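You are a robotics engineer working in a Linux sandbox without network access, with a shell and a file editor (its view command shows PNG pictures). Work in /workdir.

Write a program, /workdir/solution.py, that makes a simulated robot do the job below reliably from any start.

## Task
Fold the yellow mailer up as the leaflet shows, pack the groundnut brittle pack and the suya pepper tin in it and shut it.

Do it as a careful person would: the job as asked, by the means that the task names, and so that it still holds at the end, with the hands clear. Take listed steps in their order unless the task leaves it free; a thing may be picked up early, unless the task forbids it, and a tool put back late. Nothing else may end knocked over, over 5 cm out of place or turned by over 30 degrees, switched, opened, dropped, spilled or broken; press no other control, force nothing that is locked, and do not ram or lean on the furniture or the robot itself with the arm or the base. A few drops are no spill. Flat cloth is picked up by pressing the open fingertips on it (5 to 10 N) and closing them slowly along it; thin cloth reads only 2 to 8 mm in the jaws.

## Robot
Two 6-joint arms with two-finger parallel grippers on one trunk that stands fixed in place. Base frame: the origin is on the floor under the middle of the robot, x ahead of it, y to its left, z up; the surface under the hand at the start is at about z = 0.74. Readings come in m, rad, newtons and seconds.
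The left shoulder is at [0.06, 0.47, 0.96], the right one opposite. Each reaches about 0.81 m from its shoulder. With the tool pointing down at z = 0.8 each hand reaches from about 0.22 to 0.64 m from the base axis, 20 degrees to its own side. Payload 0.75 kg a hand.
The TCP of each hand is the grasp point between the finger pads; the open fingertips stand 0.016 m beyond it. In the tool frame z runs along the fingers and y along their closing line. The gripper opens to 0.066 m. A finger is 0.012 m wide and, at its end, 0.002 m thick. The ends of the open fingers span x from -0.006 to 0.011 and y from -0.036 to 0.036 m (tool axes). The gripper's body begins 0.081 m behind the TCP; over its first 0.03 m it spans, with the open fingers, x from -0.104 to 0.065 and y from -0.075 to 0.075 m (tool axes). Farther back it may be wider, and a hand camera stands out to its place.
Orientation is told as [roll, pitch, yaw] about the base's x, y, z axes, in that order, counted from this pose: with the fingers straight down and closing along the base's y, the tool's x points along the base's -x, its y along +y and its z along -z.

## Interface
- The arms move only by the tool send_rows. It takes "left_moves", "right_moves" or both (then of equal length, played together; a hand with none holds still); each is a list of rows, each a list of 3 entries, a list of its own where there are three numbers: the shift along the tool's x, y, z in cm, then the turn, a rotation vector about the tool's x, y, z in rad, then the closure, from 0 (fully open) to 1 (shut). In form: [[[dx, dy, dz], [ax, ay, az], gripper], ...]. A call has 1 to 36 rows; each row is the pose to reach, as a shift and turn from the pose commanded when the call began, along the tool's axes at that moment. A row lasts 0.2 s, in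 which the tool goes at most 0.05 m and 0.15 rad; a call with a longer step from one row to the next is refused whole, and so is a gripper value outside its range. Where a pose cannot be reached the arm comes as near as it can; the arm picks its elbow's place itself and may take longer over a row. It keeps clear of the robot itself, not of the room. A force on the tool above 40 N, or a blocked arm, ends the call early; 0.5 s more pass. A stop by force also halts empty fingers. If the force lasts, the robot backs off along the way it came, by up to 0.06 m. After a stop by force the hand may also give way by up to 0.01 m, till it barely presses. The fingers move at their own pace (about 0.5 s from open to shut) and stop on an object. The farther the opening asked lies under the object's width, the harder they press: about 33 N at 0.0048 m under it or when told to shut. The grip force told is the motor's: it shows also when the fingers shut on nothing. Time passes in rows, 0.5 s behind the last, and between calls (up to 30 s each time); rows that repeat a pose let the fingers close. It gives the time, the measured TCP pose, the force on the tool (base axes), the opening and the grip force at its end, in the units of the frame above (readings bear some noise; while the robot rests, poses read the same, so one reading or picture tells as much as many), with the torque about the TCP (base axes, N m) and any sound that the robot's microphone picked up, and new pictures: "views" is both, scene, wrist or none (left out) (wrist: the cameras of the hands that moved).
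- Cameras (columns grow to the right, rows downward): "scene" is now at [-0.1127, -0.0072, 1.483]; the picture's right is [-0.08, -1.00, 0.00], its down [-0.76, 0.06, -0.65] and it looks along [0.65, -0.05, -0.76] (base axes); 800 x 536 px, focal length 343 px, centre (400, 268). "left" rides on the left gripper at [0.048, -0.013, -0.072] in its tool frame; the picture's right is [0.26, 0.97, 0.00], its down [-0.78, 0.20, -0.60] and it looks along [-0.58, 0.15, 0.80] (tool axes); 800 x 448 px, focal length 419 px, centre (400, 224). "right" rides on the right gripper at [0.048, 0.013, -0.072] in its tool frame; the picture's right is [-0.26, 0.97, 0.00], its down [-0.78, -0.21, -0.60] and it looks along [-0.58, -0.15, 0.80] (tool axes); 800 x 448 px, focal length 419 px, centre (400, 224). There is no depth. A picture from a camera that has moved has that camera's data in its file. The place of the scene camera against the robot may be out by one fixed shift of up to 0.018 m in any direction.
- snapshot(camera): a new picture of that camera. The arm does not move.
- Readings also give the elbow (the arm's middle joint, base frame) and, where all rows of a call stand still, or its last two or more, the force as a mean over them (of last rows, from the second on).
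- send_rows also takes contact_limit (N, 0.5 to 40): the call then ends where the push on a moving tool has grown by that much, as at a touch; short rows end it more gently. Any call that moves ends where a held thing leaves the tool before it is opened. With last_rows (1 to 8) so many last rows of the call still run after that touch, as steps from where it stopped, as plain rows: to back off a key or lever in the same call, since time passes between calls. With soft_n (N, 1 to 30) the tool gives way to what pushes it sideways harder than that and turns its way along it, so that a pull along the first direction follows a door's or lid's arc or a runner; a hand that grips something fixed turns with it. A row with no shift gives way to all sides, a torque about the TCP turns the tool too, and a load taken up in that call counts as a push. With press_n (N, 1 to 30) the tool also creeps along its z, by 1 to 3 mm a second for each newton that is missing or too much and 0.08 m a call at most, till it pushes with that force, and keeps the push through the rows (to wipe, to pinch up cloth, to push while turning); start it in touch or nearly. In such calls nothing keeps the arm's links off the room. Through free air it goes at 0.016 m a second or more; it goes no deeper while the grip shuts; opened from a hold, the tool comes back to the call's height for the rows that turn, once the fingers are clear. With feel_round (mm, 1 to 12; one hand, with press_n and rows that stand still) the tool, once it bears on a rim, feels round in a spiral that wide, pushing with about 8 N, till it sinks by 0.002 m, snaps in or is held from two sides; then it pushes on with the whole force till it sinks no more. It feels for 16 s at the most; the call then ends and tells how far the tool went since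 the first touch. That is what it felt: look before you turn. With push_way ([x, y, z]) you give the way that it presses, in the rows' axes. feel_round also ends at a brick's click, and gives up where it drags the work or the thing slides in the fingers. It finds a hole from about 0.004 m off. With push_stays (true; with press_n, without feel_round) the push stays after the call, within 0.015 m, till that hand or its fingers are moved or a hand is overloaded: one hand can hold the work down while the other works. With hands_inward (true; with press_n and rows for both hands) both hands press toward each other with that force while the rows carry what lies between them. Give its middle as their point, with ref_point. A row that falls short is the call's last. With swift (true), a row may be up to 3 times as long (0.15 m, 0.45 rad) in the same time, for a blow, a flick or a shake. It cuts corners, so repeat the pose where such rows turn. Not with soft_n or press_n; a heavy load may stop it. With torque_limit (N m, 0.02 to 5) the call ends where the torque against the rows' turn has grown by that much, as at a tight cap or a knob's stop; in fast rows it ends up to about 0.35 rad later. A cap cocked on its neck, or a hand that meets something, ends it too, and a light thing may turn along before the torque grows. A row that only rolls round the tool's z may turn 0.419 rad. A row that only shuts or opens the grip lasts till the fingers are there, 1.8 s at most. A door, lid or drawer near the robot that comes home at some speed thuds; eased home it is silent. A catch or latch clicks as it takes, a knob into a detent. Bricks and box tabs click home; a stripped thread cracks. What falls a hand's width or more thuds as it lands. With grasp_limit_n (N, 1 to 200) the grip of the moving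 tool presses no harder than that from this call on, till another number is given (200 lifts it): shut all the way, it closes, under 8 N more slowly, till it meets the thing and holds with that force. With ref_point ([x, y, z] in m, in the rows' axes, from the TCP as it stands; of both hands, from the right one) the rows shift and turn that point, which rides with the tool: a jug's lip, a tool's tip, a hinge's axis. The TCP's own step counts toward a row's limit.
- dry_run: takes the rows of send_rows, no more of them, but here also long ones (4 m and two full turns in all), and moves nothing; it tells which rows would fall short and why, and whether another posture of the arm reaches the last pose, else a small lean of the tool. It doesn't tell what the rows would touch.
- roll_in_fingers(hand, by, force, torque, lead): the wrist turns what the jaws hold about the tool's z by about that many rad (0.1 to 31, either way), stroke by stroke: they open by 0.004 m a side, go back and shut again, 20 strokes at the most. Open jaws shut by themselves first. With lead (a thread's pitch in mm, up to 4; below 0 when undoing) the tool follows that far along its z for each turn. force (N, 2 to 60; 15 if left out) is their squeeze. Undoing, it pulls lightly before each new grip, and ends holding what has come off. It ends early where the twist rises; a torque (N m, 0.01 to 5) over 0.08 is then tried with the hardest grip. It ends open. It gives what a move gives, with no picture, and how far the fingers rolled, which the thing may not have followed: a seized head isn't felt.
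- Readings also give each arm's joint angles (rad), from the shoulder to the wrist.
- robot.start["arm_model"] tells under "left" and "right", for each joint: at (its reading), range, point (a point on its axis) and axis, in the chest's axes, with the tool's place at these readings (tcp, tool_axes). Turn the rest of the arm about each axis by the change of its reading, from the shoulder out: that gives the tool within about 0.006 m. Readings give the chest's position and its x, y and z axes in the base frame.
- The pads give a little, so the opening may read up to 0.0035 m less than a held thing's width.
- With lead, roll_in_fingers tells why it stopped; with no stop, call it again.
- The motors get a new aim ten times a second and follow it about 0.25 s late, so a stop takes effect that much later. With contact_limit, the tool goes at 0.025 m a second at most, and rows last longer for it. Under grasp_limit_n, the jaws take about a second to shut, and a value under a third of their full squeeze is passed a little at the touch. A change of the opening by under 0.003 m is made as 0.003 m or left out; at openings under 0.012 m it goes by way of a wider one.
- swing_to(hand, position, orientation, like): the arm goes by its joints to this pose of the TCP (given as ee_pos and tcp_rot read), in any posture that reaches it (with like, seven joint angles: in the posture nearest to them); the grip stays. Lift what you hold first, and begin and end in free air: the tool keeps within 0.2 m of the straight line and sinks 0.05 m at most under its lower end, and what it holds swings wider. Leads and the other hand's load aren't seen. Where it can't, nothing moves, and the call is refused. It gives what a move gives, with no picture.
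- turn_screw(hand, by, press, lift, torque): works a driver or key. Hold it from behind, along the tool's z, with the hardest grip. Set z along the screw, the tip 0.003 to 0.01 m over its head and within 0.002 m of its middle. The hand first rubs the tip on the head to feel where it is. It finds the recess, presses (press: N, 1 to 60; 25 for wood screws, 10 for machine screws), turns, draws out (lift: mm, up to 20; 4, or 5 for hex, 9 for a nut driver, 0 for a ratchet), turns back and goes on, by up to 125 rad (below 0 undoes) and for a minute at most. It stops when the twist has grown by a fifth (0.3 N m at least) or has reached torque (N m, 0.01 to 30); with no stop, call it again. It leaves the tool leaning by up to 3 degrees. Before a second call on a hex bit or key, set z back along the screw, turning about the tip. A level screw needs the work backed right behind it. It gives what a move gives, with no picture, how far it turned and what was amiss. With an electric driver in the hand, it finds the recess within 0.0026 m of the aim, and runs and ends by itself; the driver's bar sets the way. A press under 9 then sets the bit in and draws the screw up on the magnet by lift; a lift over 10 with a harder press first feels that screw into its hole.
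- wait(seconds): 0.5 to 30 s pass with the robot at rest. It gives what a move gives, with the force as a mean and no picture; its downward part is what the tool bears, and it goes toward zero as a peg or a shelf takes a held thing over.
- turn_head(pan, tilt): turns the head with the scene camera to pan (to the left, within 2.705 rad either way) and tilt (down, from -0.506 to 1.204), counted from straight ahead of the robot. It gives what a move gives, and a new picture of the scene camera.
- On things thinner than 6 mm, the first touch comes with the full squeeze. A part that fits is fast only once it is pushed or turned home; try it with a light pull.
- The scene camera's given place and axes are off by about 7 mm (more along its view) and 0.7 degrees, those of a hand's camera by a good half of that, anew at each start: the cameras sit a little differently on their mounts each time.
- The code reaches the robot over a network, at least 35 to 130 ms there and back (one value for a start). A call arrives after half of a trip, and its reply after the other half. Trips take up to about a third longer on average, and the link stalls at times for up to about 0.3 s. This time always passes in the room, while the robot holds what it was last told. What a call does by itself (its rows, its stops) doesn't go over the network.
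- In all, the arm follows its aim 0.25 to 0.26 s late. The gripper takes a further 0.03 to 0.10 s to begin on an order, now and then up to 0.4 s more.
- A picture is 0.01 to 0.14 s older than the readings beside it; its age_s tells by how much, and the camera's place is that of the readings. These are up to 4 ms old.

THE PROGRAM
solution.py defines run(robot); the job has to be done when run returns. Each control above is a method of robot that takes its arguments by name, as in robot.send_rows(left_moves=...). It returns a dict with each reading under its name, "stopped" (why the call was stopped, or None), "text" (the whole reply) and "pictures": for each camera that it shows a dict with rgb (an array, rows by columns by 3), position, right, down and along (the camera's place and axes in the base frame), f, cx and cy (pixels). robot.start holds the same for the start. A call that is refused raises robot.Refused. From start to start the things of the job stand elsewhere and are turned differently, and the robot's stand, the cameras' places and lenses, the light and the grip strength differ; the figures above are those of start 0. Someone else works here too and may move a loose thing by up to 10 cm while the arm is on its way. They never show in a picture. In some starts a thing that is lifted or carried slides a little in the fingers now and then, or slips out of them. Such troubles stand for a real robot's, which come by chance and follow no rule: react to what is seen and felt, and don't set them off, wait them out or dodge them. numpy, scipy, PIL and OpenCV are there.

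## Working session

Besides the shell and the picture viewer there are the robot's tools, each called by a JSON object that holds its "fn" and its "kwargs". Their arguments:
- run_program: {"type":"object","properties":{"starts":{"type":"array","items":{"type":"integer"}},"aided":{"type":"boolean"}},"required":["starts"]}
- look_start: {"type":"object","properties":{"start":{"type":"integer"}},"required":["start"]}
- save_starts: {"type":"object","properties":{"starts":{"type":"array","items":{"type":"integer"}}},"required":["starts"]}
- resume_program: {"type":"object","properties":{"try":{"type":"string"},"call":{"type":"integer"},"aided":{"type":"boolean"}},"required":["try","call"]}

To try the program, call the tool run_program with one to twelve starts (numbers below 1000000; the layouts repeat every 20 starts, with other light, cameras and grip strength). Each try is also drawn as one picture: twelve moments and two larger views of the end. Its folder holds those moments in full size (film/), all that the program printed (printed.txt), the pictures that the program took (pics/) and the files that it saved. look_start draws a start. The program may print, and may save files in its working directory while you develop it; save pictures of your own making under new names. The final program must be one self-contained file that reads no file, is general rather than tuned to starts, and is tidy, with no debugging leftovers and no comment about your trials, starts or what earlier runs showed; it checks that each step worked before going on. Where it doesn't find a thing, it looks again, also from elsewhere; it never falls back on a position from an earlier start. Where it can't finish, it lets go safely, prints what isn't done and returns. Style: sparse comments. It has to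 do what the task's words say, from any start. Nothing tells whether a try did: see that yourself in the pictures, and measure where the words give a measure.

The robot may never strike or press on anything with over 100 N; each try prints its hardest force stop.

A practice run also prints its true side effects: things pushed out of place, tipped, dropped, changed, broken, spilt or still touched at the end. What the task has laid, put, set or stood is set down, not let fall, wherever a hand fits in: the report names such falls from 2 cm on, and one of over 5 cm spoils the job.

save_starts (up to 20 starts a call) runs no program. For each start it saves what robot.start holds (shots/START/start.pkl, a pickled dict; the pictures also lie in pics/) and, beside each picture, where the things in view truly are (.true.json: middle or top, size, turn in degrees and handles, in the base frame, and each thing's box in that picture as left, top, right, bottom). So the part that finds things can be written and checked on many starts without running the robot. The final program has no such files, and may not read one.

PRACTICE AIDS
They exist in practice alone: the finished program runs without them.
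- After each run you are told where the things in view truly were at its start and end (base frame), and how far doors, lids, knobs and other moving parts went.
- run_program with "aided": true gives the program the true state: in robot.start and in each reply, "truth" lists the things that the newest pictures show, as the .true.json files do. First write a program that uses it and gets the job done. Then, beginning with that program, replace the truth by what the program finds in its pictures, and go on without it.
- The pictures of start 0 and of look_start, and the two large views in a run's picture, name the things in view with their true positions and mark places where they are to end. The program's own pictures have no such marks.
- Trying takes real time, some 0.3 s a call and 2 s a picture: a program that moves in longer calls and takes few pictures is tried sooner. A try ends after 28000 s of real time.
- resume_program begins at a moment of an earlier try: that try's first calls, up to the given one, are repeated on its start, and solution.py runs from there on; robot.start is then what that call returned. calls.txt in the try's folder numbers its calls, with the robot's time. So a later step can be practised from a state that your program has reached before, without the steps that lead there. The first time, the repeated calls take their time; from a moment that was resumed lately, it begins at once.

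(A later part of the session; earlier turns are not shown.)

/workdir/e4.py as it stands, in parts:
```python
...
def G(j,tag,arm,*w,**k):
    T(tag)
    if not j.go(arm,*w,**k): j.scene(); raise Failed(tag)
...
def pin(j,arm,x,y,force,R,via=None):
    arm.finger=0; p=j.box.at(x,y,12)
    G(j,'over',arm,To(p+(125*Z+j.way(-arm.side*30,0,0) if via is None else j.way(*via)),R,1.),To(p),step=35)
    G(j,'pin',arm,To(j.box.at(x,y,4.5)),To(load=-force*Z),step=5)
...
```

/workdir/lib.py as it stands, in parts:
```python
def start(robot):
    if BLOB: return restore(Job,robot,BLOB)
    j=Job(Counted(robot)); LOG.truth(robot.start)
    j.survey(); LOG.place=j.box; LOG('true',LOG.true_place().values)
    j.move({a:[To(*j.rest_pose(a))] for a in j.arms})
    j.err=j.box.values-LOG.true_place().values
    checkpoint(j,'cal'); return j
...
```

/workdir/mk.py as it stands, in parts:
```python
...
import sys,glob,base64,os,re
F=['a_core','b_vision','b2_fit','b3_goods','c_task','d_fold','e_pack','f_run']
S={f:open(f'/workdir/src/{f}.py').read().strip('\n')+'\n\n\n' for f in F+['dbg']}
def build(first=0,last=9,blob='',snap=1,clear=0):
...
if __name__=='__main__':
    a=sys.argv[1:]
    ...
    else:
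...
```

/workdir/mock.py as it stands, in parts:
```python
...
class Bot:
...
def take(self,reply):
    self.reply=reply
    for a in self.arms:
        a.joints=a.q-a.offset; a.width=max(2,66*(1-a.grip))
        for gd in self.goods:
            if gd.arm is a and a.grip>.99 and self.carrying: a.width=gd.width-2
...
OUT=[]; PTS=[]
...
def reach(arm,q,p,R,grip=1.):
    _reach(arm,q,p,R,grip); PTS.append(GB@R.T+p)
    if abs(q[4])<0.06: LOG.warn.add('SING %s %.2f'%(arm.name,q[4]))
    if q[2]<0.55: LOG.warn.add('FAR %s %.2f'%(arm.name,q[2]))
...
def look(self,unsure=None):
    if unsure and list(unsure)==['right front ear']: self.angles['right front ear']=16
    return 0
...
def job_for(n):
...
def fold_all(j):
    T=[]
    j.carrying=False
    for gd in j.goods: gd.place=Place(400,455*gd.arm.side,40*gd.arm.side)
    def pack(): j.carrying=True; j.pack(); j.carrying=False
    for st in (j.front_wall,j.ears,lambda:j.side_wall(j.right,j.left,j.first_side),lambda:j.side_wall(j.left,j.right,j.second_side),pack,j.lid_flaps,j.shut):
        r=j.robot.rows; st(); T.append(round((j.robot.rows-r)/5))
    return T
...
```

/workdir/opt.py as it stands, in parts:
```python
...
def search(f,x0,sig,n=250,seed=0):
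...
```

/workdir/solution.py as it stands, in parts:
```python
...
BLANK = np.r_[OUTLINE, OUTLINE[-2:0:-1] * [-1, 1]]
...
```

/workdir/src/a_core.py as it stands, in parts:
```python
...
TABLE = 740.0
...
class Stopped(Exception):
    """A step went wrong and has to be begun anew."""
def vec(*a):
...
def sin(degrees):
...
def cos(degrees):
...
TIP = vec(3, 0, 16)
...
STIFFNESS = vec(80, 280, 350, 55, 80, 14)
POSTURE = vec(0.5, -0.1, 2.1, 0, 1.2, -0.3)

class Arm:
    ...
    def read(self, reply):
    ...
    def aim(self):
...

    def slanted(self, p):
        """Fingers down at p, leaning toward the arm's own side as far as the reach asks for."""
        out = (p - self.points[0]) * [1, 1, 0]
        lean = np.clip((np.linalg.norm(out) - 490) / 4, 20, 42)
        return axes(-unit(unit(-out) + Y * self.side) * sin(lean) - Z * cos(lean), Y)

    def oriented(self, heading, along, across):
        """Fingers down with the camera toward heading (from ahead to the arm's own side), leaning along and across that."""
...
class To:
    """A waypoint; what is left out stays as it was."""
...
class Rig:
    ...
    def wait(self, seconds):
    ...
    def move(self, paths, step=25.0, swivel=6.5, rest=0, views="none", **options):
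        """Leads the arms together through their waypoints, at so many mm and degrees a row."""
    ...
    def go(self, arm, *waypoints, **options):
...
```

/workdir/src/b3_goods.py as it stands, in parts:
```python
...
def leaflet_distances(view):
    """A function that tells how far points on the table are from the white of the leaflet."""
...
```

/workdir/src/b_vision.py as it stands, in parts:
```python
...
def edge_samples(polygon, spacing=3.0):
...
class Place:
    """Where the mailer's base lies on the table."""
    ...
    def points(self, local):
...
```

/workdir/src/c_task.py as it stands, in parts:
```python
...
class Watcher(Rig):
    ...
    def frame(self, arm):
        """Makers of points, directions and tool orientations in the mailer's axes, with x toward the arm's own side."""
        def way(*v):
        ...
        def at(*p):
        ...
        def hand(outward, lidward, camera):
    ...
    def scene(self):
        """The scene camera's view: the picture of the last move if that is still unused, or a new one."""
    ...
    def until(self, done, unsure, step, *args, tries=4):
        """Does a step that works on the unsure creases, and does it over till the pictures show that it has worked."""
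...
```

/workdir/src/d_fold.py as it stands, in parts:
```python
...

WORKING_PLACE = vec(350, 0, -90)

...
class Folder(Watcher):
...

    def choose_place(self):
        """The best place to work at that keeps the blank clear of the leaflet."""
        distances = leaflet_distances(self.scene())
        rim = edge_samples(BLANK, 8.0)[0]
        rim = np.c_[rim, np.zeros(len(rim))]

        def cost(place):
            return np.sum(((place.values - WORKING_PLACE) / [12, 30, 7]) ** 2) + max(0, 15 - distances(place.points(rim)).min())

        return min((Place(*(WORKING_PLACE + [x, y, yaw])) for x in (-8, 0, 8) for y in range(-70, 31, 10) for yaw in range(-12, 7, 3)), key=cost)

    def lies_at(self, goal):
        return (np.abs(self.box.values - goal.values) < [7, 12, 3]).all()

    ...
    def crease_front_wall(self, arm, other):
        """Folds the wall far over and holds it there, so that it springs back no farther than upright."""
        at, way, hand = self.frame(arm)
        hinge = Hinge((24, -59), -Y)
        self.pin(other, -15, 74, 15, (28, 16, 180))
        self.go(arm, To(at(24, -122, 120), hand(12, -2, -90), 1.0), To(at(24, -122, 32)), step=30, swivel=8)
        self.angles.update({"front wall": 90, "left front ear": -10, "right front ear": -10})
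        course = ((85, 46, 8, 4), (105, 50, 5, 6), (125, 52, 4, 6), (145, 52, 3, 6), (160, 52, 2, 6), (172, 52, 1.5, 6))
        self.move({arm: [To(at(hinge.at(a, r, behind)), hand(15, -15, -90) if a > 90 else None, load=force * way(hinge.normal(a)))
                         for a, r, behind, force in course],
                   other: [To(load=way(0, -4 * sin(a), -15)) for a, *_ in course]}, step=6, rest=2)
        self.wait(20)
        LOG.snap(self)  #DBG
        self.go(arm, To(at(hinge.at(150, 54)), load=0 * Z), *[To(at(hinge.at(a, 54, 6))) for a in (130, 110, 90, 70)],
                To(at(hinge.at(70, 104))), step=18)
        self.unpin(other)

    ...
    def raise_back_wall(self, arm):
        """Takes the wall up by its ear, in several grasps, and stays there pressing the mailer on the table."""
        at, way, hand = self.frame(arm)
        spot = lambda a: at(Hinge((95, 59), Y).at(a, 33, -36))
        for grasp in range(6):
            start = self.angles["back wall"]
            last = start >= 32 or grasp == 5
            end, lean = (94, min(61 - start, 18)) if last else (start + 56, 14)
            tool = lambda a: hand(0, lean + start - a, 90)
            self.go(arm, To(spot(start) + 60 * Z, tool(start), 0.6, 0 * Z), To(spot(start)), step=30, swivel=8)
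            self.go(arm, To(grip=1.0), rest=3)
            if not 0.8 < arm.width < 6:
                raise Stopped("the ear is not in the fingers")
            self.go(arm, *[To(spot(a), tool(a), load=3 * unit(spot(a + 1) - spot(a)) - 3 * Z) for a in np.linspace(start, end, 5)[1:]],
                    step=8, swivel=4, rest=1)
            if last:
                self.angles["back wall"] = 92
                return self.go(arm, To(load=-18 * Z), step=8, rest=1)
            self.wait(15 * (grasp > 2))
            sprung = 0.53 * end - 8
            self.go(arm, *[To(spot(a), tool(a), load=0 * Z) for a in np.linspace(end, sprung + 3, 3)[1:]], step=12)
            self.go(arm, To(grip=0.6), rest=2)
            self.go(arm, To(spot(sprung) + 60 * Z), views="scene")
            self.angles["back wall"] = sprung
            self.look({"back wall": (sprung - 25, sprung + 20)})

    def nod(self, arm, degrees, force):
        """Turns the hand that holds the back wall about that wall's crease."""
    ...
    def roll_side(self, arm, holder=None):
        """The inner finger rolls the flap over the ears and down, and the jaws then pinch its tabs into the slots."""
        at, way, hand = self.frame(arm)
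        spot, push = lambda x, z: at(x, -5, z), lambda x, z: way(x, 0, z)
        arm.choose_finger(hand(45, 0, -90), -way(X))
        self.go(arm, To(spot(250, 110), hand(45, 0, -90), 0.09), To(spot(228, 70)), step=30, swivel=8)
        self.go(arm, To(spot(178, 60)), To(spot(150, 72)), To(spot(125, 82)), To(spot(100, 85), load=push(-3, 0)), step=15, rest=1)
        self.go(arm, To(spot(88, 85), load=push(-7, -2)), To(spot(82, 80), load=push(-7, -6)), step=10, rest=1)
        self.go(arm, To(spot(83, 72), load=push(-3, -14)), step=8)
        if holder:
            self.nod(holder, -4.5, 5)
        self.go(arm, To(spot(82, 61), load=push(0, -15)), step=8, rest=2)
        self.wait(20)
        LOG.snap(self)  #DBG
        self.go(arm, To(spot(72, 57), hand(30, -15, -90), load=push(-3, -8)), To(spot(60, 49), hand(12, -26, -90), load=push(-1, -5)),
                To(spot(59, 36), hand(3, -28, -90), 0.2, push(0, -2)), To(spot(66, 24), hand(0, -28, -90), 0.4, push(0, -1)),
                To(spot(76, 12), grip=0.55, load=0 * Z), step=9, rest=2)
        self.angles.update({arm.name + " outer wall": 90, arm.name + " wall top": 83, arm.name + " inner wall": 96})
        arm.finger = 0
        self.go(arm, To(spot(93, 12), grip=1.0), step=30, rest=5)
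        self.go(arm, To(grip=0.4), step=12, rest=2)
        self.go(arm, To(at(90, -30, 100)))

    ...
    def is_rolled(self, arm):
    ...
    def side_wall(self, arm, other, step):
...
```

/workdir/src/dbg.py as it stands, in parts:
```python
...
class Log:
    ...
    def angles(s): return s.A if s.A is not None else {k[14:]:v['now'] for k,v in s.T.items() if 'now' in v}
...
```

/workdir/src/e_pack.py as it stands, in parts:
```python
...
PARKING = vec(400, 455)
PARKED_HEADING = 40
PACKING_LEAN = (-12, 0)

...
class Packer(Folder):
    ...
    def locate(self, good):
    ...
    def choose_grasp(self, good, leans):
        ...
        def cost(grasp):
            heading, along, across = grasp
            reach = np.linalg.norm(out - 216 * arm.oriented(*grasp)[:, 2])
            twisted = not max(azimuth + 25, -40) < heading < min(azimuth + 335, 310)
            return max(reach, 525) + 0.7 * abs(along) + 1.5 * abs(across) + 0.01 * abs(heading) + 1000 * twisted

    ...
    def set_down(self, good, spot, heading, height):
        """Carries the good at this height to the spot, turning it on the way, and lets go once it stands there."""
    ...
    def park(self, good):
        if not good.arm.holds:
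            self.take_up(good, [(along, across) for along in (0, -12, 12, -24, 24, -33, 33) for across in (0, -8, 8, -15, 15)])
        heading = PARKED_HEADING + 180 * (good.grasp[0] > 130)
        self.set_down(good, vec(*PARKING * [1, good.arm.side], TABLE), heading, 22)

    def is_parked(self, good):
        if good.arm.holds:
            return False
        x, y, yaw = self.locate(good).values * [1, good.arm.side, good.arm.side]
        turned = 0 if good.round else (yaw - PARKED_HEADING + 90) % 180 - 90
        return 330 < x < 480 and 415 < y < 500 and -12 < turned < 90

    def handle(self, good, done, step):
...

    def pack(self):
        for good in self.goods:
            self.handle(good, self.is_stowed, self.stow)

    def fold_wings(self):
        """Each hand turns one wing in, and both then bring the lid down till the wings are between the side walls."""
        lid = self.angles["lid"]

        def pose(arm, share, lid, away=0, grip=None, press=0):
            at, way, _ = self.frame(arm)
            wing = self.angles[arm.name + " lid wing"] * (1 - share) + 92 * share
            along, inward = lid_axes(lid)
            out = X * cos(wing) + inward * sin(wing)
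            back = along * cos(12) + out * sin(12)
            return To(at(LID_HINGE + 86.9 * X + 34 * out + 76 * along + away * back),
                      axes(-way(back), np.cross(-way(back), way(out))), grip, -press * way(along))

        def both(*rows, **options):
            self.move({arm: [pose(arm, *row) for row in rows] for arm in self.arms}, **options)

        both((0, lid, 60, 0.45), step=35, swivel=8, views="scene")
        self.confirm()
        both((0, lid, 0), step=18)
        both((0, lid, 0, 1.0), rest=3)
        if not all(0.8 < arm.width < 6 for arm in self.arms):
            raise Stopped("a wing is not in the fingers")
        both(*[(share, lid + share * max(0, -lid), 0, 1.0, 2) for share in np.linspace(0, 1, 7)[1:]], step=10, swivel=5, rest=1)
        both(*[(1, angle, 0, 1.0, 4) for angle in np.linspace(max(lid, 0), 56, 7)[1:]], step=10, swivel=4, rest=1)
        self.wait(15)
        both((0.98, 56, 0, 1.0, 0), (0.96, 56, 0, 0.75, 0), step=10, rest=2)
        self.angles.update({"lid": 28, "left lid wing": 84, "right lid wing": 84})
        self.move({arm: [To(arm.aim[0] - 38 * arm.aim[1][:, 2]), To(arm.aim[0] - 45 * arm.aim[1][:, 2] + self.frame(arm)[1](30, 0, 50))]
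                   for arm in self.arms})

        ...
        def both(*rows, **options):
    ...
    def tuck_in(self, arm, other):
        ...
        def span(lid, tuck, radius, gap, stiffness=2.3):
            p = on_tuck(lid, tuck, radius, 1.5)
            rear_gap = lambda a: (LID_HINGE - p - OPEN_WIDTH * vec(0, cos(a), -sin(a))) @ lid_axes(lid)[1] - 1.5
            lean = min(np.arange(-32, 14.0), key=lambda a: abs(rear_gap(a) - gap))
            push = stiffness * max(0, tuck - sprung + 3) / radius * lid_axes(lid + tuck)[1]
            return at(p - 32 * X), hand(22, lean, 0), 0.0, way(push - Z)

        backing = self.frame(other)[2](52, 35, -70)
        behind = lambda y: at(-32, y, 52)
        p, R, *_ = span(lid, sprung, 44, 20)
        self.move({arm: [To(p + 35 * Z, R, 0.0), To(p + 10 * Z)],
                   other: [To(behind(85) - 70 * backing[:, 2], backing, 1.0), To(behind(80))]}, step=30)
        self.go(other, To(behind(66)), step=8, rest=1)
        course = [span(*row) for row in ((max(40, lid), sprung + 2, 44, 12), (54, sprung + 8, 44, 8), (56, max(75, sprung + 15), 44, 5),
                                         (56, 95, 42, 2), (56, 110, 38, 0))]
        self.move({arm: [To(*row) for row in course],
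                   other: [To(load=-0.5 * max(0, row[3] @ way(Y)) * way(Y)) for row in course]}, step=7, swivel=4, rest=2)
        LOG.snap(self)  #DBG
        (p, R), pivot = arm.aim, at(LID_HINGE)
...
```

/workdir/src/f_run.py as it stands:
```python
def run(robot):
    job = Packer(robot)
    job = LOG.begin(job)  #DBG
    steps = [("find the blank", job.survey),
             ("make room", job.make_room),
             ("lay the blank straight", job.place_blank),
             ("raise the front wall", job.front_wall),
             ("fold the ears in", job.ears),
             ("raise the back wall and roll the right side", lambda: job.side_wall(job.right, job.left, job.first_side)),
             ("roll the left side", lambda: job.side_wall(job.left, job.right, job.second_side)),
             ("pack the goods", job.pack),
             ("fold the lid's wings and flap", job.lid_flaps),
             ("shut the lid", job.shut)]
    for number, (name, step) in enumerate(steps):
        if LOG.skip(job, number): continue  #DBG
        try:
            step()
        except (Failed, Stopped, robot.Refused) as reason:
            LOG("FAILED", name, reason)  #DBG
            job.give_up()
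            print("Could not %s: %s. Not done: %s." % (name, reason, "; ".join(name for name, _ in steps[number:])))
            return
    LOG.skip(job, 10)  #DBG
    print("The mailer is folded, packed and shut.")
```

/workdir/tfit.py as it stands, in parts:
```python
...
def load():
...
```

```bash
cd /workdir && cat > sweep.py <<'EOF'
from mock import *
import itertools,re
for x,y,yaw in eval(sys.argv[1]):
    j=job_for(12); j.box=Place(x,y,yaw)
    try: fold_all(j)
    except Exception as e: OUT.append('EXC '+str(e))
    w={}
    for o in OUT:
        fn=o.split(':')[0]
        for m in re.finditer(r'(DECK|FAR|SING|TABLE|REACH) (\w)\w+ ([-\d.]+)',o):
            k=(fn[-9:],m[1][:3],m[2]); w[k]=min(w.get(k,99),float(m[3]))
    print((x,y,yaw),' '.join('%s.%s.%s=%g'%(*k,v) for k,v in w.items() if not(k[1]=='DEC' and v>9)),flush=True)
EOF
(python3 sweep.py "[(x,0,-90) for x in (355,365,375,390,405)]+[(368,y,-90) for y in (-90,-60,-30,30,60)]" > s1.txt &  python3 sweep.py "[(368,y,a) for y in (-60,-30,0) for a in (-105,-98,-82)]" > s2.txt; wait; cat s1.txt s2.txt)
```

```text
(355, 0, -90) back_wall.DEC.l=6 old_wings.DEC.l=4
(365, 0, -90) 
(375, 0, -90) pin.REA.l=0 ront_wall.REA.l=0 unpin.REA.l=0 back_wall.FAR.l=0.54
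(390, 0, -90) pin.REA.l=0 pin.FAR.l=0.53 ront_wall.REA.l=0 ront_wall.FAR.l=0.53 unpin.REA.l=0 unpin.FAR.l=0.53 back_wall.REA.l=0 back_wall.FAR.l=0.3 tuck_in.FAR.r=0.55
(405, 0, -90) pin.FAR.l=-0.19 pin.REA.l=0 ront_wall.REA.l=0 ront_wall.FAR.l=0.23 unpin.REA.l=0 unpin.FAR.l=0.23 back_wall.REA.l=0 back_wall.FAR.l=-0.8 old_wings.FAR.l=0.49 tuck_in.REA.l=0 tuck_in.FAR.r=0.2
(368, -90, -90) pin.REA.l=0 pin.FAR.l=-0.14 ront_wall.REA.l=0 unpin.REA.l=0 _back_ear.REA.l=0 _back_ear.FAR.l=0.48 back_wall.REA.l=0 back_wall.FAR.l=-1.01 nod.REA.l=0 nod.FAR.l=-0.98 irst_side.REA.l=0 irst_side.FAR.l=-1.02 rest.REA.l=0 rest.FAR.l=-1.68 atch_edge.REA.l=0 atch_edge.FAR.l=-1.28 aise_side.REA.l=0 aise_side.FAR.l=-1.24 roll_side.REA.l=0 roll_side.FAR.l=-1.72 ess_ridge.REA.l=0 ess_ridge.FAR.l=-0.9 cond_side.REA.l=0 cond_side.FAR.l=-0.84 take_up.REA.l=0 take_up.FAR.l=-1.88 set_down.REA.l=0 set_down.FAR.l=-0.22 handle.REA.l=0 handle.FAR.l=-1.68 old_wings.REA.l=0 old_wings.FAR.l=-0.25 tuck_in.REA.l=0 tuck_in.FAR.l=-0.17
(368, -60, -90) pin.REA.l=1 pin.FAR.l=0.13 ront_wall.REA.l=0 ront_wall.FAR.l=0.21 unpin.REA.l=0 unpin.FAR.l=0.21 back_wall.REA.l=0 back_wall.FAR.l=-0.65 old_wings.FAR.l=0.4 tuck_in.REA.l=0
(368, -30, -90) pin.REA.l=0 pin.FAR.l=0.45 ront_wall.REA.l=0 ront_wall.FAR.l=0.45 unpin.REA.l=0 unpin.FAR.l=0.45 back_wall.REA.l=0 back_wall.FAR.l=-0.14
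(368, 30, -90) tuck_in.REA.r=0 tuck_in.FAR.r=0.29
(368, 60, -90) old_wings.FAR.r=0.4 tuck_in.REA.r=0 tuck_in.FAR.r=-0.52 rest.REA.r=0 rest.FAR.r=-0.65
(368, -60, -105) ront_wall.DEC.r=6 pin.REA.l=0 pin.FAR.l=-0.03 ront_wall.REA.l=0 ront_wall.FAR.l=-1.09 unpin.REA.l=0 unpin.FAR.l=-0.1 rest.REA.l=0 rest.FAR.l=-1.21 front_ear.DEC.r=9 ease_ears.REA.l=0 ease_ears.FAR.l=-1.07 front_ear.REA.l=0 front_ear.FAR.l=-1.54 atch_edge.REA.l=0 atch_edge.FAR.l=-0.21 _back_ear.REA.l=0 _back_ear.FAR.l=-0.09 back_wall.REA.l=0 back_wall.FAR.l=-0.14 roll_side.SIN.r=0.04 ess_ridge.REA.r=0 irst_side.REA.r=0 rest.REA.r=0 pin.REA.r=0 unpin.REA.r=0 take_up.REA.r=0 set_down.REA.r=0 handle.REA.r=0 old_wings.REA.l=1 old_wings.FAR.l=-0.09 old_wings.DEC.r=0 fold_tuck.REA.r=0 tuck_in.REA.l=0 tuck_in.FAR.l=0.24 tuck_in.REA.r=0
(368, -60, -98) pin.REA.l=10 pin.FAR.l=0.08 ront_wall.REA.l=0 ront_wall.FAR.l=0.21 unpin.REA.l=0 unpin.FAR.l=0.21 _back_ear.REA.l=0 _back_ear.FAR.l=0.53 back_wall.REA.l=0 back_wall.FAR.l=-1.21 nod.REA.l=0 nod.FAR.l=-1.17 roll_side.SIN.r=0.05 irst_side.REA.l=0 irst_side.FAR.l=-1.22 rest.REA.l=0 rest.FAR.l=-1.68 atch_edge.REA.l=0 atch_edge.FAR.l=-1.25 aise_side.REA.l=0 aise_side.FAR.l=-1.22 roll_side.REA.l=0 roll_side.FAR.l=-1.55 ess_ridge.REA.l=0 ess_ridge.FAR.l=-1.04 cond_side.REA.l=0 cond_side.FAR.l=-0.98 take_up.REA.l=0 take_up.FAR.l=-1.88 set_down.REA.l=0 set_down.FAR.l=-0.57 handle.REA.l=0 handle.FAR.l=-1.68 old_wings.REA.l=0 old_wings.FAR.l=-0.03 old_wings.DEC.r=3 tuck_in.REA.l=0 tuck_in.FAR.l=-0.17
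(368, -60, -82) pin.REA.l=0 pin.FAR.l=0.45 ront_wall.REA.l=0 ront_wall.FAR.l=0.45 unpin.REA.l=0 unpin.FAR.l=0.45 back_wall.REA.l=0 back_wall.FAR.l=0.24 back_wall.DEC.l=4 old_wings.DEC.l=3
(368, -30, -105) ront_wall.DEC.r=6 pin.REA.l=0 pin.FAR.l=-0.13 ront_wall.REA.l=0 ront_wall.FAR.l=0.17 unpin.REA.l=0 unpin.FAR.l=0.01 front_ear.DEC.r=9 back_wall.REA.l=0 back_wall.FAR.l=-1.36 nod.REA.l=0 nod.FAR.l=-1.32 roll_side.SIN.r=-0.01 ess_ridge.REA.r=0 irst_side.REA.l=0 irst_side.FAR.l=-1.38 irst_side.REA.r=0 rest.REA.l=0 rest.FAR.l=-1.68 pin.REA.r=0 atch_edge.REA.l=0 atch_edge.FAR.l=-1.22 aise_side.REA.l=0 aise_side.FAR.l=-1.19 roll_side.REA.l=0 roll_side.FAR.l=-1.37 ess_ridge.REA.l=0 ess_ridge.FAR.l=-1.15 cond_side.REA.l=0 cond_side.FAR.l=-1.09 unpin.REA.r=0 take_up.REA.l=0 take_up.FAR.l=-1.88 set_down.REA.l=0 set_down.FAR.l=-0.79 handle.REA.l=0 handle.FAR.l=-1.68 take_up.REA.r=0 set_down.REA.r=0 handle.REA.r=0 old_wings.REA.l=0 old_wings.FAR.l=-0.41 old_wings.REA.r=0 old_wings.DEC.r=0 rest.REA.r=0 fold_tuck.REA.r=0 tuck_in.REA.l=0 tuck_in.FAR.l=0.34 tuck_in.REA.r=0
(368, -30, -98) pin.REA.l=0 pin.FAR.l=-0.15 ront_wall.REA.l=0 ront_wall.FAR.l=-1.25 unpin.REA.l=0 unpin.FAR.l=-0 rest.REA.l=0 rest.FAR.l=-1.68 ease_ears.REA.l=0 ease_ears.FAR.l=-1.22 front_ear.REA.l=0 front_ear.FAR.l=-1.68 atch_edge.REA.l=0 atch_edge.FAR.l=-1.35 _back_ear.REA.l=0 _back_ear.FAR.l=-0.6 back_wall.REA.l=0 back_wall.FAR.l=-1.34 nod.REA.l=0 nod.FAR.l=-1.3 irst_side.REA.l=0 irst_side.FAR.l=-1.35 aise_side.REA.l=0 aise_side.FAR.l=-1.32 roll_side.REA.l=0 roll_side.FAR.l=-1.59 ess_ridge.REA.l=0 ess_ridge.FAR.l=-1.17 cond_side.REA.l=0 cond_side.FAR.l=-1.12 take_up.REA.l=0 take_up.FAR.l=-1.88 set_down.REA.l=0 set_down.FAR.l=-0.78 handle.REA.l=0 handle.FAR.l=-1.68 old_wings.REA.l=0 old_wings.FAR.l=-0.35 old_wings.DEC.r=3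 tuck_in.REA.l=0 tuck_in.FAR.l=-0.2
(368, -30, -82) back_wall.DEC.l=4 old_wings.DEC.l=3
(368, 0, -105) ront_wall.DEC.r=6 pin.REA.l=0 pin.FAR.l=-0.15 ront_wall.REA.l=0 ront_wall.FAR.l=0.47 unpin.REA.l=0 unpin.FAR.l=0.32 front_ear.DEC.r=9 back_wall.REA.l=0 back_wall.FAR.l=0.28 roll_side.SIN.r=0.04 ess_ridge.REA.r=0 irst_side.REA.r=0 rest.REA.r=0 pin.REA.r=0 unpin.REA.r=0 take_up.REA.r=0 set_down.REA.r=0 handle.REA.r=0 old_wings.REA.l=0 old_wings.FAR.l=-1.75 old_wings.DEC.r=0 rest.REA.l=0 rest.FAR.l=-1.68 fold_tuck.REA.l=0 fold_tuck.FAR.l=-1.48 tuck_in.REA.l=0 tuck_in.FAR.l=-0.15 tuck_in.REA.r=0
(368, 0, -98) pin.REA.l=0 pin.FAR.l=0.45 ront_wall.REA.l=0 ront_wall.FAR.l=0.45 unpin.REA.l=0 unpin.FAR.l=0.41 back_wall.REA.l=0 back_wall.FAR.l=-0.88 old_wings.FAR.l=0.5 old_wings.DEC.r=3 tuck_in.REA.l=0 tuck_in.FAR.l=0.46
(368, 0, -82) back_wall.DEC.l=4 old_wings.FAR.r=0.5 old_wings.DEC.l=3
```

```bash
cd /workdir && python3 - <<'EOF'
import json
for n in range(20):
    T=json.load(open(f'shots/{n}/pics/000_scene.true.json'))['things']
    print(n,[(t['name'][:9],[round(v*1000) for v in t['centre'][:2]],t.get('yaw')) for t in T if not t['name'].startswith('yellow mailer ')])
EOF
python3 - <<'EOF'
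import cv2,numpy as np
ims=[cv2.resize(cv2.imread(f'/workdir/shots/{n}/pics/000_scene.png')[90:390,180:630],None,fx=1.3,fy=1.3) for n in (2,6,10,14,5,7)]
cv2.imwrite('/workdir/m1.png',np.vstack([np.hstack(ims[:3]),np.hstack(ims[3:])]))
EOF
```

```text
0 [('yellow ma', [380, -142], -28.0), ('groundnut', [423, -402], 6.0), ('suya pepp', [564, 239], -50.0)]
1 [('yellow ma', [319, 87], -100.0), ('groundnut', [526, -193], -97.0), ('suya pepp', [560, 285], 7.0)]
2 [('yellow ma', [314, -20], -76.0), ('groundnut', [414, -390], -125.0), ('suya pepp', [368, 260], 120.0)]
3 [('yellow ma', [324, -98], -61.0), ('groundnut', [546, -266], 15.0), ('suya pepp', [509, 209], -52.0)]
4 [('yellow ma', [277, 84], -101.0), ('groundnut', [599, -177], 88.0), ('suya pepp', [473, 272], -44.0)]
5 [('yellow ma', [396, -92], -130.0), ('groundnut', [464, -383], 91.0), ('suya pepp', [417, 206], 48.0)]
6 [('yellow ma', [289, 3], -95.0), ('groundnut', [474, -292], 38.0), ('suya pepp', [467, 274], 111.0)]
7 [('yellow ma', [326, 51], -53.0), ('groundnut', [649, -106], 170.0), ('suya pepp', [467, 340], -117.0)]
8 [('yellow ma', [382, 54], -51.0), ('groundnut', [612, -193], -64.0), ('suya pepp', [409, 412], -42.0), ('leaflet', [689, 470], -81.0)]
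9 [('yellow ma', [362, 117], -69.0), ('groundnut', [523, -172], 175.0), ('suya pepp', [448, 384], 86.0)]
10 [('yellow ma', [324, -113], -106.0), ('groundnut', [439, -325], 133.0), ('suya pepp', [427, 196], -99.0)]
11 [('yellow ma', [318, 75], -68.0), ('groundnut', [466, -151], -117.0), ('suya pepp', [550, 363], 61.0)]
12 [('yellow ma', [306, 16], -81.0), ('groundnut', [485, -273], -5.0), ('suya pepp', [513, 244], 33.0)]
13 [('yellow ma', [322, -103], -76.0), ('groundnut', [568, -330], -158.0), ('suya pepp', [473, 302], 154.0)]
14 [('yellow ma', [362, -155], -100.0), ('groundnut', [516, -397], 80.0), ('suya pepp', [353, 177], 125.0)]
15 [('yellow ma', [342, -41], -114.0), ('groundnut', [462, -335], -27.0), ('suya pepp', [566, 99], -145.0)]
16 [('yellow ma', [309, 10], -66.0), ('groundnut', [477, -310], 0.0), ('suya pepp', [512, 336], 81.0)]
17 [('yellow ma', [357, -89], -101.0), ('groundnut', [550, -298], -146.0), ('suya pepp', [383, 213], -62.0)]
18 [('yellow ma', [350, -36], -120.0), ('groundnut', [513, -316], -85.0), ('suya pepp', [486, 234], -63.0)]
19 [('yellow ma', [349, -115], -93.0), ('groundnut', [602, -315], 176.0), ('suya pepp', [492, 174], -12.0)]
```

View /workdir/m1.png

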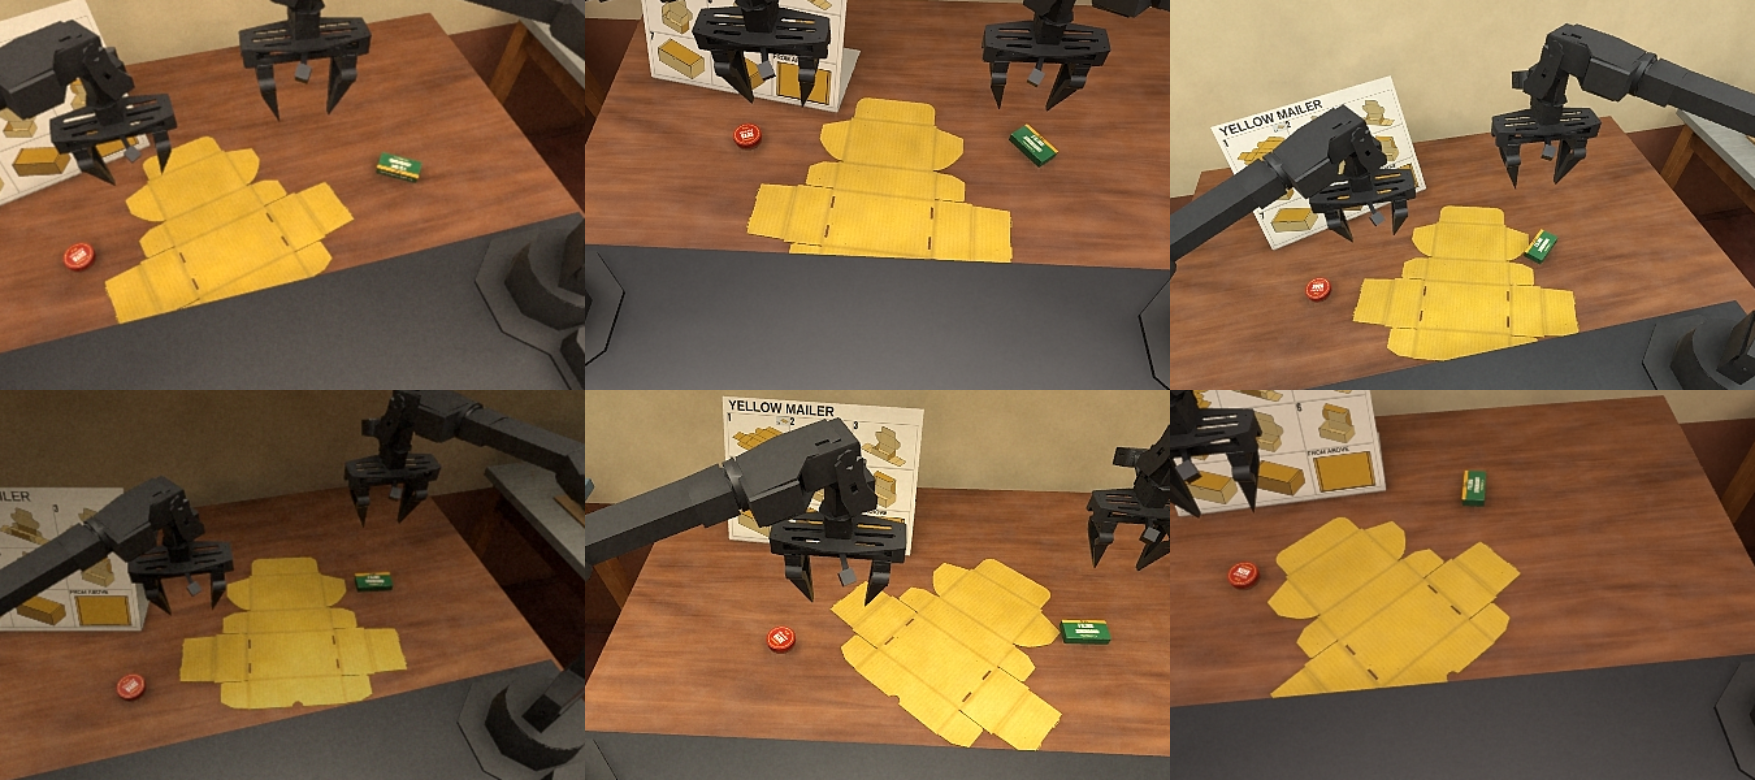

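```bash
cd /workdir && cat > ed.py <<'EOF'
def sub(p,*pairs):
    p='/workdir/src/'+p+'.py'; s=open(p).read()
    for a,b in zip(pairs[::2],pairs[1::2]):
        assert s.count(a)>=1,(p,a)
        s=s.replace(a,b)
    open(p,'w').write(s)
def method(p,name,text):
    import re
    p='/workdir/src/'+p+'.py'; s=open(p).read()
    m=re.search(r'^( *)def %s\(.*?(?=^\1(def |@)|^\S|\Z)'%name,s,re.S|re.M); assert m,name
    old=m.group(0); tail=old[len(old.rstrip('\n')):]
    open(p,'w').write(s[:m.start()]+(text.strip('\n')+tail if text else '')+s[m.end():])
EOF
python3 - <<'EOF'
from ed import *
sub('a_core',"POSTURE =","""BODY = np.array([(x, y, z) for xs, ys, zs in (((-24, 24), (-75, 75), (-81, -112)), ((41, 63), (-25, 25), (-69, -91)),
                                              ((-104, -60), (-25, 25), (-105, -160))) for x in xs for y in ys for z in zs])
DECK = vec(172, 833)
POSTURE =""","    def slanted(self, p):",'''    def reach(self, p, R):
        """How far the wrist is from the shoulder with the fingertips at p."""
        return np.linalg.norm(p - 216 * R[:, 2] - self.points[1])

    def fits(self, p, R):
        """Whether the hand can stand so: within reach, and clear of the robot's own deck."""
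        body = p + (BODY - TIP) @ R.T
        return self.reach(p, R) < 570 and np.linalg.norm(np.maximum(body[:, ::2] - DECK, 0), axis=1).min() > 13

    def slanted(self, p):''')
sub('e_pack',"np.linalg.norm(out - 216 * arm.oriented(*grasp)[:, 2])","arm.reach(good.place.origin, arm.oriented(*grasp))",
"both((0, lid, 60, 0.45)","both((0, lid, 42, 0.45)",
"""[To(arm.aim[0] - 38 * arm.aim[1][:, 2]), To(arm.aim[0] - 45 * arm.aim[1][:, 2] + self.frame(arm)[1](30, 0, 50))]
                   for arm in self.arms})""","""[To(arm.aim[0] + self.frame(arm)[1](shift)) for shift in ((0, -12, 14), (35, -12, 60))] for arm in self.arms})""",
"back = along * cos(12) + out * sin(12)","lean = 12 - max(0, lid) / 7\n            back = along * cos(lean) + out * sin(lean)",
"- 32 * X","- 22 * X","at(-32, y, 52)","at(-22, y, 52)","To(p + 35 * Z, R, 0.0), To(p + 10 * Z)","To(p + 22 * Z, R, 0.0), To(p + 10 * Z)",
)
method('d_fold','front_wall','''
    def near_and_far(self):
        """The arms, the one that reaches the back wall better first."""
        return sorted(self.arms, key=lambda arm: np.linalg.norm(self.box.at(0, 90, 0) - arm.points[1]))

    def front_wall(self):
        arm, other = self.arms[::-1] if self.box.values[2] > -91 else self.arms
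        self.until(lambda: self.angles["front wall"] > 25, {"front wall": (0, 70), arm.name + " front ear": (-3, 60)},
                   self.raise_front_wall, arm, other)
        unsure = {"front wall": (25, 112), arm.name + " front ear": (-25, 25), other.name + " front ear": (-25, 5)}
        self.until(lambda: self.angles["front wall"] > 81, unsure, self.crease_front_wall, *self.near_and_far()[::-1], tries=3)
''')
sub('d_fold',"self.pin(other, -15, 74, 15, (28, 16, 180))","self.pin(other, -15, 74, 15, (36, 8, 180), via=(40, -10, 100))",
"WORKING_PLACE = vec(350, 0, -90)","BLANK_PLACE = vec(354, 0, -90)\nTRAY_PLACE = vec(366, 0, -90)",
"""            last = start >= 32 or grasp == 5
            end, lean = (94, min(61 - start, 18)) if last else (start + 56, 14)
            tool = lambda a: hand(0, lean + start - a, 90)
            self.go(arm, To(spot(start) + 60 * Z, tool(start), 0.6, 0 * Z), To(spot(start)), step=30, swivel=8)
""","""            lean = next(a for a in np.arange(min(61 - start, 18), -40, -1) if arm.fits(spot(start) + 35 * Z, hand(0, a, 90)))
            tool = lambda a: hand(0, lean + start - a, 90)
            end = next((a for a in np.arange(94, start + 40, -1) if a - start < lean + 52 and arm.fits(spot(a), tool(a))), start + 40)
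            last = end == 94
            if not grasp:
                self.go(arm, To(spot(start) + way(25, -10, 85), hand(12, lean - 10, 90), 0.6), step=35, swivel=8)
            self.go(arm, To(spot(start) + 35 * Z, tool(start), 0.6, 0 * Z), To(spot(start)), step=25, swivel=8)
""",
"self.wait(15 * (grasp > 2))","self.wait(15 * (grasp > 1))",
"""            self.go(arm, To(spot(sprung) + 60 * Z), views="scene")""","""            self.go(arm, To(spot(sprung) + 40 * Z), views="scene")""",
"""            self.look({"back wall": (sprung - 25, sprung + 20)})
""","""            self.look({"back wall": (sprung - 25, sprung + 20)})
        raise Stopped("the back wall does not stay up")
""")
method('d_fold','choose_place','''
    def choose_place(self):
        """The best place to work at that keeps the blank clear of the leaflet."""
        distances = leaflet_distances(self.scene())
        rim = edge_samples(BLANK, 8.0)[0]
        rim = np.c_[rim, np.zeros(len(rim))]

        def cost(place):
            return np.sum(((place.values - BLANK_PLACE) / [6, 20, 5]) ** 2) + max(0, 15 - distances(place.points(rim)).min())

        places = (Place(*(BLANK_PLACE + [x, y, yaw])) for x in (-8, -4, 0) for y in range(-60, 61, 10) for yaw in range(-8, 9, 2))
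        return min(places, key=cost)
''')
method('d_fold','side_wall','''
    def roll_in(self, arm, other, step):
        unsure = {"back wall": (0, 100), "lid": (-30, 6), arm.name + " outer wall": (0, 93), arm.name + " wall top": (0, 95),
                  arm.name + " inner wall": (0, 110)}
        self.until(lambda: self.is_rolled(arm), unsure, step, arm, other, tries=3)

    def back_and_side(self):
        self.roll_in(*self.near_and_far()[::-1], self.first_side)

    def other_side(self):
        self.roll_in(*sorted(self.arms, key=self.is_rolled), self.second_side)

    def shift_tray(self, goal):
        """Both hands take the tray by its side walls and slide it."""
        def poses(*heights):
            return {arm: [To(self.frame(arm)[0](94, -8, z), self.frame(arm)[2](12, -22, -90)) for z in heights] for arm in self.arms}

        self.move({arm: [To(*path[0].values[:2], 0.5), *path[1:]] for arm, path in poses(115, 80, 48).items()}, step=30, swivel=8)
        self.move({arm: [To(grip=1.0)] for arm in self.arms}, rest=3)
        if not all(4 < arm.width < 16 for arm in self.arms):
            raise Stopped("a side wall is not in the fingers")
        self.box = goal
        self.move(poses(49), step=10, rest=2)
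        self.move({arm: [To(grip=0.5)] for arm in self.arms}, rest=2)
        self.move(poses(115))

    def place_tray(self):
        goal = Place(*TRAY_PLACE)
        self.until(lambda: self.lies_at(goal), {}, self.shift_tray, goal)
''')
sub('f_run','''             ("raise the back wall and roll the right side", lambda: job.side_wall(job.right, job.left, job.first_side)),
             ("roll the left side", lambda: job.side_wall(job.left, job.right, job.second_side)),
''','''             ("raise the back wall and roll one side in", job.back_and_side),
             ("roll the other side in", job.other_side),
''')
sub('e_pack',"""    def pack(self):
""","""    def pack(self):
        self.place_tray()
""")
s=open('mock.py').read()
s=s.replace("lambda:j.side_wall(j.right,j.left,j.first_side),lambda:j.side_wall(j.left,j.right,j.second_side)","j.back_and_side,j.other_side")
s=s.replace("    if unsure and list(unsure)==['right front ear']: self.angles['right front ear']=16","    if unsure and len(unsure)==1 and 'front ear' in list(unsure)[0]: self.angles[list(unsure)[0]]=16")
s=s.replace("a.width=max(2,66*(1-a.grip))","a.width=max(5,66*(1-a.grip))").replace("def pack(): j.carrying=True;","def pack(): j.place_tray(); j.carrying=True;")
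open('mock.py','w').write(s)
EOF
(python3 sweep.py "[(x,y,-90) for x in (343,355,368,380) for y in (0,-30,-60)]" > s1.txt &  python3 sweep.py "[(348,y,a) for y in (-70,-35,0,30) for a in (-102,-96,-82)]" > s2.txt; wait; cat s1.txt s2.txt | cut -c1-330)
```

```text
(343, 0, -90) 
(343, -30, -90) 
(343, -60, -90) 
(355, 0, -90) 
(355, -30, -90) 
(355, -60, -90) 
(368, 0, -90) 
(368, -30, -90) irst_side.DEC.r=8
(368, -60, -90) 
(380, 0, -90) irst_side.DEC.l=9
(380, -30, -90) 
(380, -60, -90) 
(348, -70, -102) front_ear.DEC.r=9 _back_ear.REA.l=0 _back_ear.FAR.l=0.44 roll_side.SIN.r=-0.06 ess_ridge.REA.r=0 cond_side.REA.r=0 rest.REA.r=0 hift_tray.REA.r=0 take_up.REA.r=0 set_down.REA.r=0 handle.REA.r=0 old_wings.REA.r=0 fold_tuck.REA.r=0 tuck_in.REA.r=0
(348, -70, -96) roll_side.SIN.r=0.03
(348, -70, -82) front_ear.DEC.l=9
(348, -35, -102) front_ear.DEC.r=9 roll_side.SIN.r=0.03 ess_ridge.REA.r=0 cond_side.REA.r=0 rest.REA.r=0 hift_tray.REA.r=0 take_up.REA.r=0 set_down.REA.r=0 handle.REA.r=0 old_wings.REA.r=0 fold_tuck.REA.r=0 tuck_in.REA.r=0
(348, -35, -96) 
(348, -35, -82) front_ear.DEC.l=9
(348, 0, -102) front_ear.DEC.r=9 roll_side.SIN.r=-0.04 ess_ridge.REA.r=0 cond_side.REA.r=0 rest.REA.r=0 hift_tray.REA.r=0 take_up.REA.r=0 set_down.REA.r=0 handle.REA.r=0 old_wings.REA.r=0 fold_tuck.REA.r=0 tuck_in.REA.r=0
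(348, 0, -96) 
(348, 0, -82) front_ear.DEC.l=9 roll_side.SIN.l=0.06
(348, 30, -102) front_ear.DEC.r=9 roll_side.SIN.r=0.04
(348, 30, -96) 
(348, 30, -82) front_ear.DEC.l=9
```

```bash
cd /workdir && python3 - <<'EOF'
from ed import *
method('d_fold','shift_tray','''
    def shift_tray(self, arm, goal):
        """Takes the tray by a finished side wall and slides it."""
        at, _, hand = self.frame(arm)
        self.go(arm, To(at(94, -8, 115), hand(8, -22, -90), 0.5), step=35, swivel=8)
        self.go(arm, To(at(94, -8, 48)), step=20)
        self.go(arm, To(grip=1.0), rest=3)
        if not 4 < arm.width < 16:
            raise Stopped("the side wall is not in the fingers")
        self.box = goal
        self.go(arm, To(at(94, -8, 49), hand(8, -22, -90)), step=10, rest=2)
        self.go(arm, To(grip=0.5), rest=2)
        self.go(arm, To(at(94, -8, 115)))
''')
method('d_fold','place_tray','''
    def place_tray(self):
        goal = Place(*TRAY_PLACE)
        self.until(lambda: self.lies_at(goal, 1.4), {}, self.shift_tray, max(self.arms, key=self.is_rolled), goal)
''')
method('d_fold','lies_at','''
    def lies_at(self, goal, slack=1.0):
        return (np.abs(self.box.values - goal.values) < slack * vec(7, 12, 3)).all()
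''')
sub('d_fold',"""    def other_side(self):
""","""    def other_side(self):
        self.place_tray()
""","hand(30, -15, -90), load=push(-3, -8)","hand(26, -11, -90), load=push(-3, -8)","hand(12, -26, -90)","hand(11, -24, -90)")
EOF
sed -i 's/abs(q\[4\])<0.06/abs(q[4])<0.3/' mock.py
(python3 sweep.py "[(x,y,-90) for x in (343,368,380) for y in (0,-60)]" > s1.txt &  python3 sweep.py "[(348,y,a) for y in (-70,0,30) for a in (-102,-82)]" > s2.txt; wait; cat s1.txt s2.txt | cut -c1-330)
cat > sweep2.py <<'EOF'
from mock import *
for n in range(20):
    j=job_for(n); j.carrying=True; r=j.robot.rows; G=[]
    for gd in j.goods:
        j.handle(gd,j.is_parked,j.park); G.append(gd.grasp and np.round(gd.grasp).tolist())
    j.carrying=False; r1=j.robot.rows; goal=Place(354,0,-90); j.until(lambda:j.lies_at(goal),{},j.slide,goal,tries=8)
    print(n,G,round((r1-r)/5),round((j.robot.rows-r1)/5),'; '.join(o for o in OUT if 'SING' not in o or float(o.split()[-1])<.15))
EOF
python3 sweep2.py | cut -c1-260
```

```text
(343, 0, -90) pin.SIN.r=0.26 unpin.SIN.r=0.26 roll_side.SIN.r=0.26 roll_side.SIN.l=0.29
(343, -60, -90) front_ear.SIN.r=0.29 roll_side.SIN.r=0.29
(368, 0, -90) pin.SIN.r=0.27 unpin.SIN.r=0.27 roll_side.SIN.r=0.3 roll_side.SIN.l=0.3
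(368, -60, -90) roll_side.SIN.r=0.29
(380, 0, -90) pin.SIN.r=0.28 unpin.SIN.r=0.28 irst_side.DEC.l=9 roll_side.SIN.l=0.29
(380, -60, -90) roll_side.SIN.r=0.29
(348, -70, -102) front_ear.SIN.r=0.16 front_ear.DEC.r=9 ront_wall.SIN.r=0.27 _back_ear.REA.l=0 _back_ear.FAR.l=0.44 ease_ears.SIN.r=0.27 roll_side.SIN.r=0.29
(348, -70, -82) front_ear.DEC.l=9 roll_side.SIN.l=0.22 roll_side.SIN.r=0.29
(348, 0, -102) front_ear.SIN.r=0.23 front_ear.DEC.r=9 pin.SIN.l=0.2 unpin.SIN.l=0.2 roll_side.SIN.r=0.29
(348, 0, -82) front_ear.SIN.l=0.25 front_ear.DEC.l=9 pin.SIN.r=0.21 unpin.SIN.r=0.21 roll_side.SIN.l=0.29
(348, 30, -102) front_ear.SIN.r=0.28 front_ear.DEC.r=9 roll_side.SIN.r=0.15 roll_side.SIN.l=0.29
(348, 30, -82) front_ear.SIN.l=0.22 front_ear.DEC.l=9 pin.SIN.r=0.28 unpin.SIN.r=0.28 roll_side.SIN.l=0.29
0 [[20.0, -12.0, 0.0], [174.0, 0.0, 0.0]] 39 24 
1 [[20.0, 0.0, 0.0], [97.0, 12.0, 0.0]] 40 12 
2 [[0.0, 0.0, 0.0], [125.0, 0.0, 0.0]] 40 11 
3 [[0.0, 0.0, 0.0], [165.0, 0.0, 0.0]] 40 12 
4 [[0.0, 0.0, 0.0], [92.0, 24.0, -15.0]] 42 12 set_down:7 REACH right 0 [-0.2  0.5  2.   0.5  1.  -3.1]; set_down:10 REACH right 0 [-0.2  0.5  2.   0.5  0.9 -3.1]; set_down:11 REACH right 0 [-0.2  0.5  2.   0.5  0.9 -3.1]; set_down:12 REACH right 0 [-0.2  0.5 
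5 [[0.0, 0.0, 0.0], [89.0, 0.0, 0.0]] 39 22 
6 [[0.0, 0.0, 0.0], [142.0, 0.0, 0.0]] 39 11 
7 [[20.0, 0.0, 0.0], [10.0, -33.0, -15.0]] 42 12 
8 [[20.0, 0.0, 0.0], [64.0, 0.0, -15.0]] 40 22 set_down:10 REACH right 0 [-0.1  0.4  2.3  0.6  0.4 -3. ]; set_down:11 REACH right 0 [-0.1  0.4  2.3  0.6  0.4 -3.1]
9 [[20.0, 0.0, 0.0], [5.0, -12.0, 0.0]] 41 12 
10 [[0.0, 0.0, 0.0], [47.0, 0.0, 0.0]] 41 12 
11 [[20.0, 0.0, 0.0], [117.0, 0.0, 0.0]] 40 12 
12 [[0.0, 0.0, 0.0], [5.0, 0.0, 0.0]] 42 11 
13 [[20.0, 0.0, 0.0], [158.0, 0.0, 0.0]] 39 12 
14 [[0.0, 0.0, 0.0], [100.0, 0.0, 0.0]] 40 13 
15 [[120.0, 33.0, 0.0], [27.0, 0.0, 0.0]] 41 11 
16 [[20.0, 0.0, 0.0], [180.0, 0.0, 0.0]] 38 12 
17 [[0.0, 0.0, 0.0], [146.0, 0.0, 0.0]] 40 11 
18 [[0.0, 0.0, 0.0], [85.0, 0.0, 0.0]] 39 11 
19 [[0.0, 0.0, 0.0], [184.0, 12.0, 0.0]] 41 12 
```

```bash
cd /workdir && python3 - <<'EOF'
from ed import *
sub('e_pack',"PARKED_HEADING = 40\n","","0.01 * abs(heading)","0.01 * abs(heading - 60)",
"""        heading = PARKED_HEADING + 180 * (good.grasp[0] > 130)
        self.set_down(good, vec(*PARKING * [1, good.arm.side], TABLE), heading, 22)""","""        self.set_down(good, vec(*PARKING * [1, good.arm.side], TABLE), np.clip(good.grasp[0], 70, 280), 22)""",
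"""        x, y, yaw = self.locate(good).values * [1, good.arm.side, good.arm.side]
        turned = 0 if good.round else (yaw - PARKED_HEADING + 90) % 180 - 90
        return 330 < x < 480 and 415 < y < 500 and -12 < turned < 90""","""        x, y, _ = self.locate(good).values
        return 330 < x < 480 and 410 < good.arm.side * y < 500""")
EOF
python3 sweep2.py | cut -c1-200 | grep -v '[0-9] $'; python3 mk.py 0 2
```

```text
1684 lines
```

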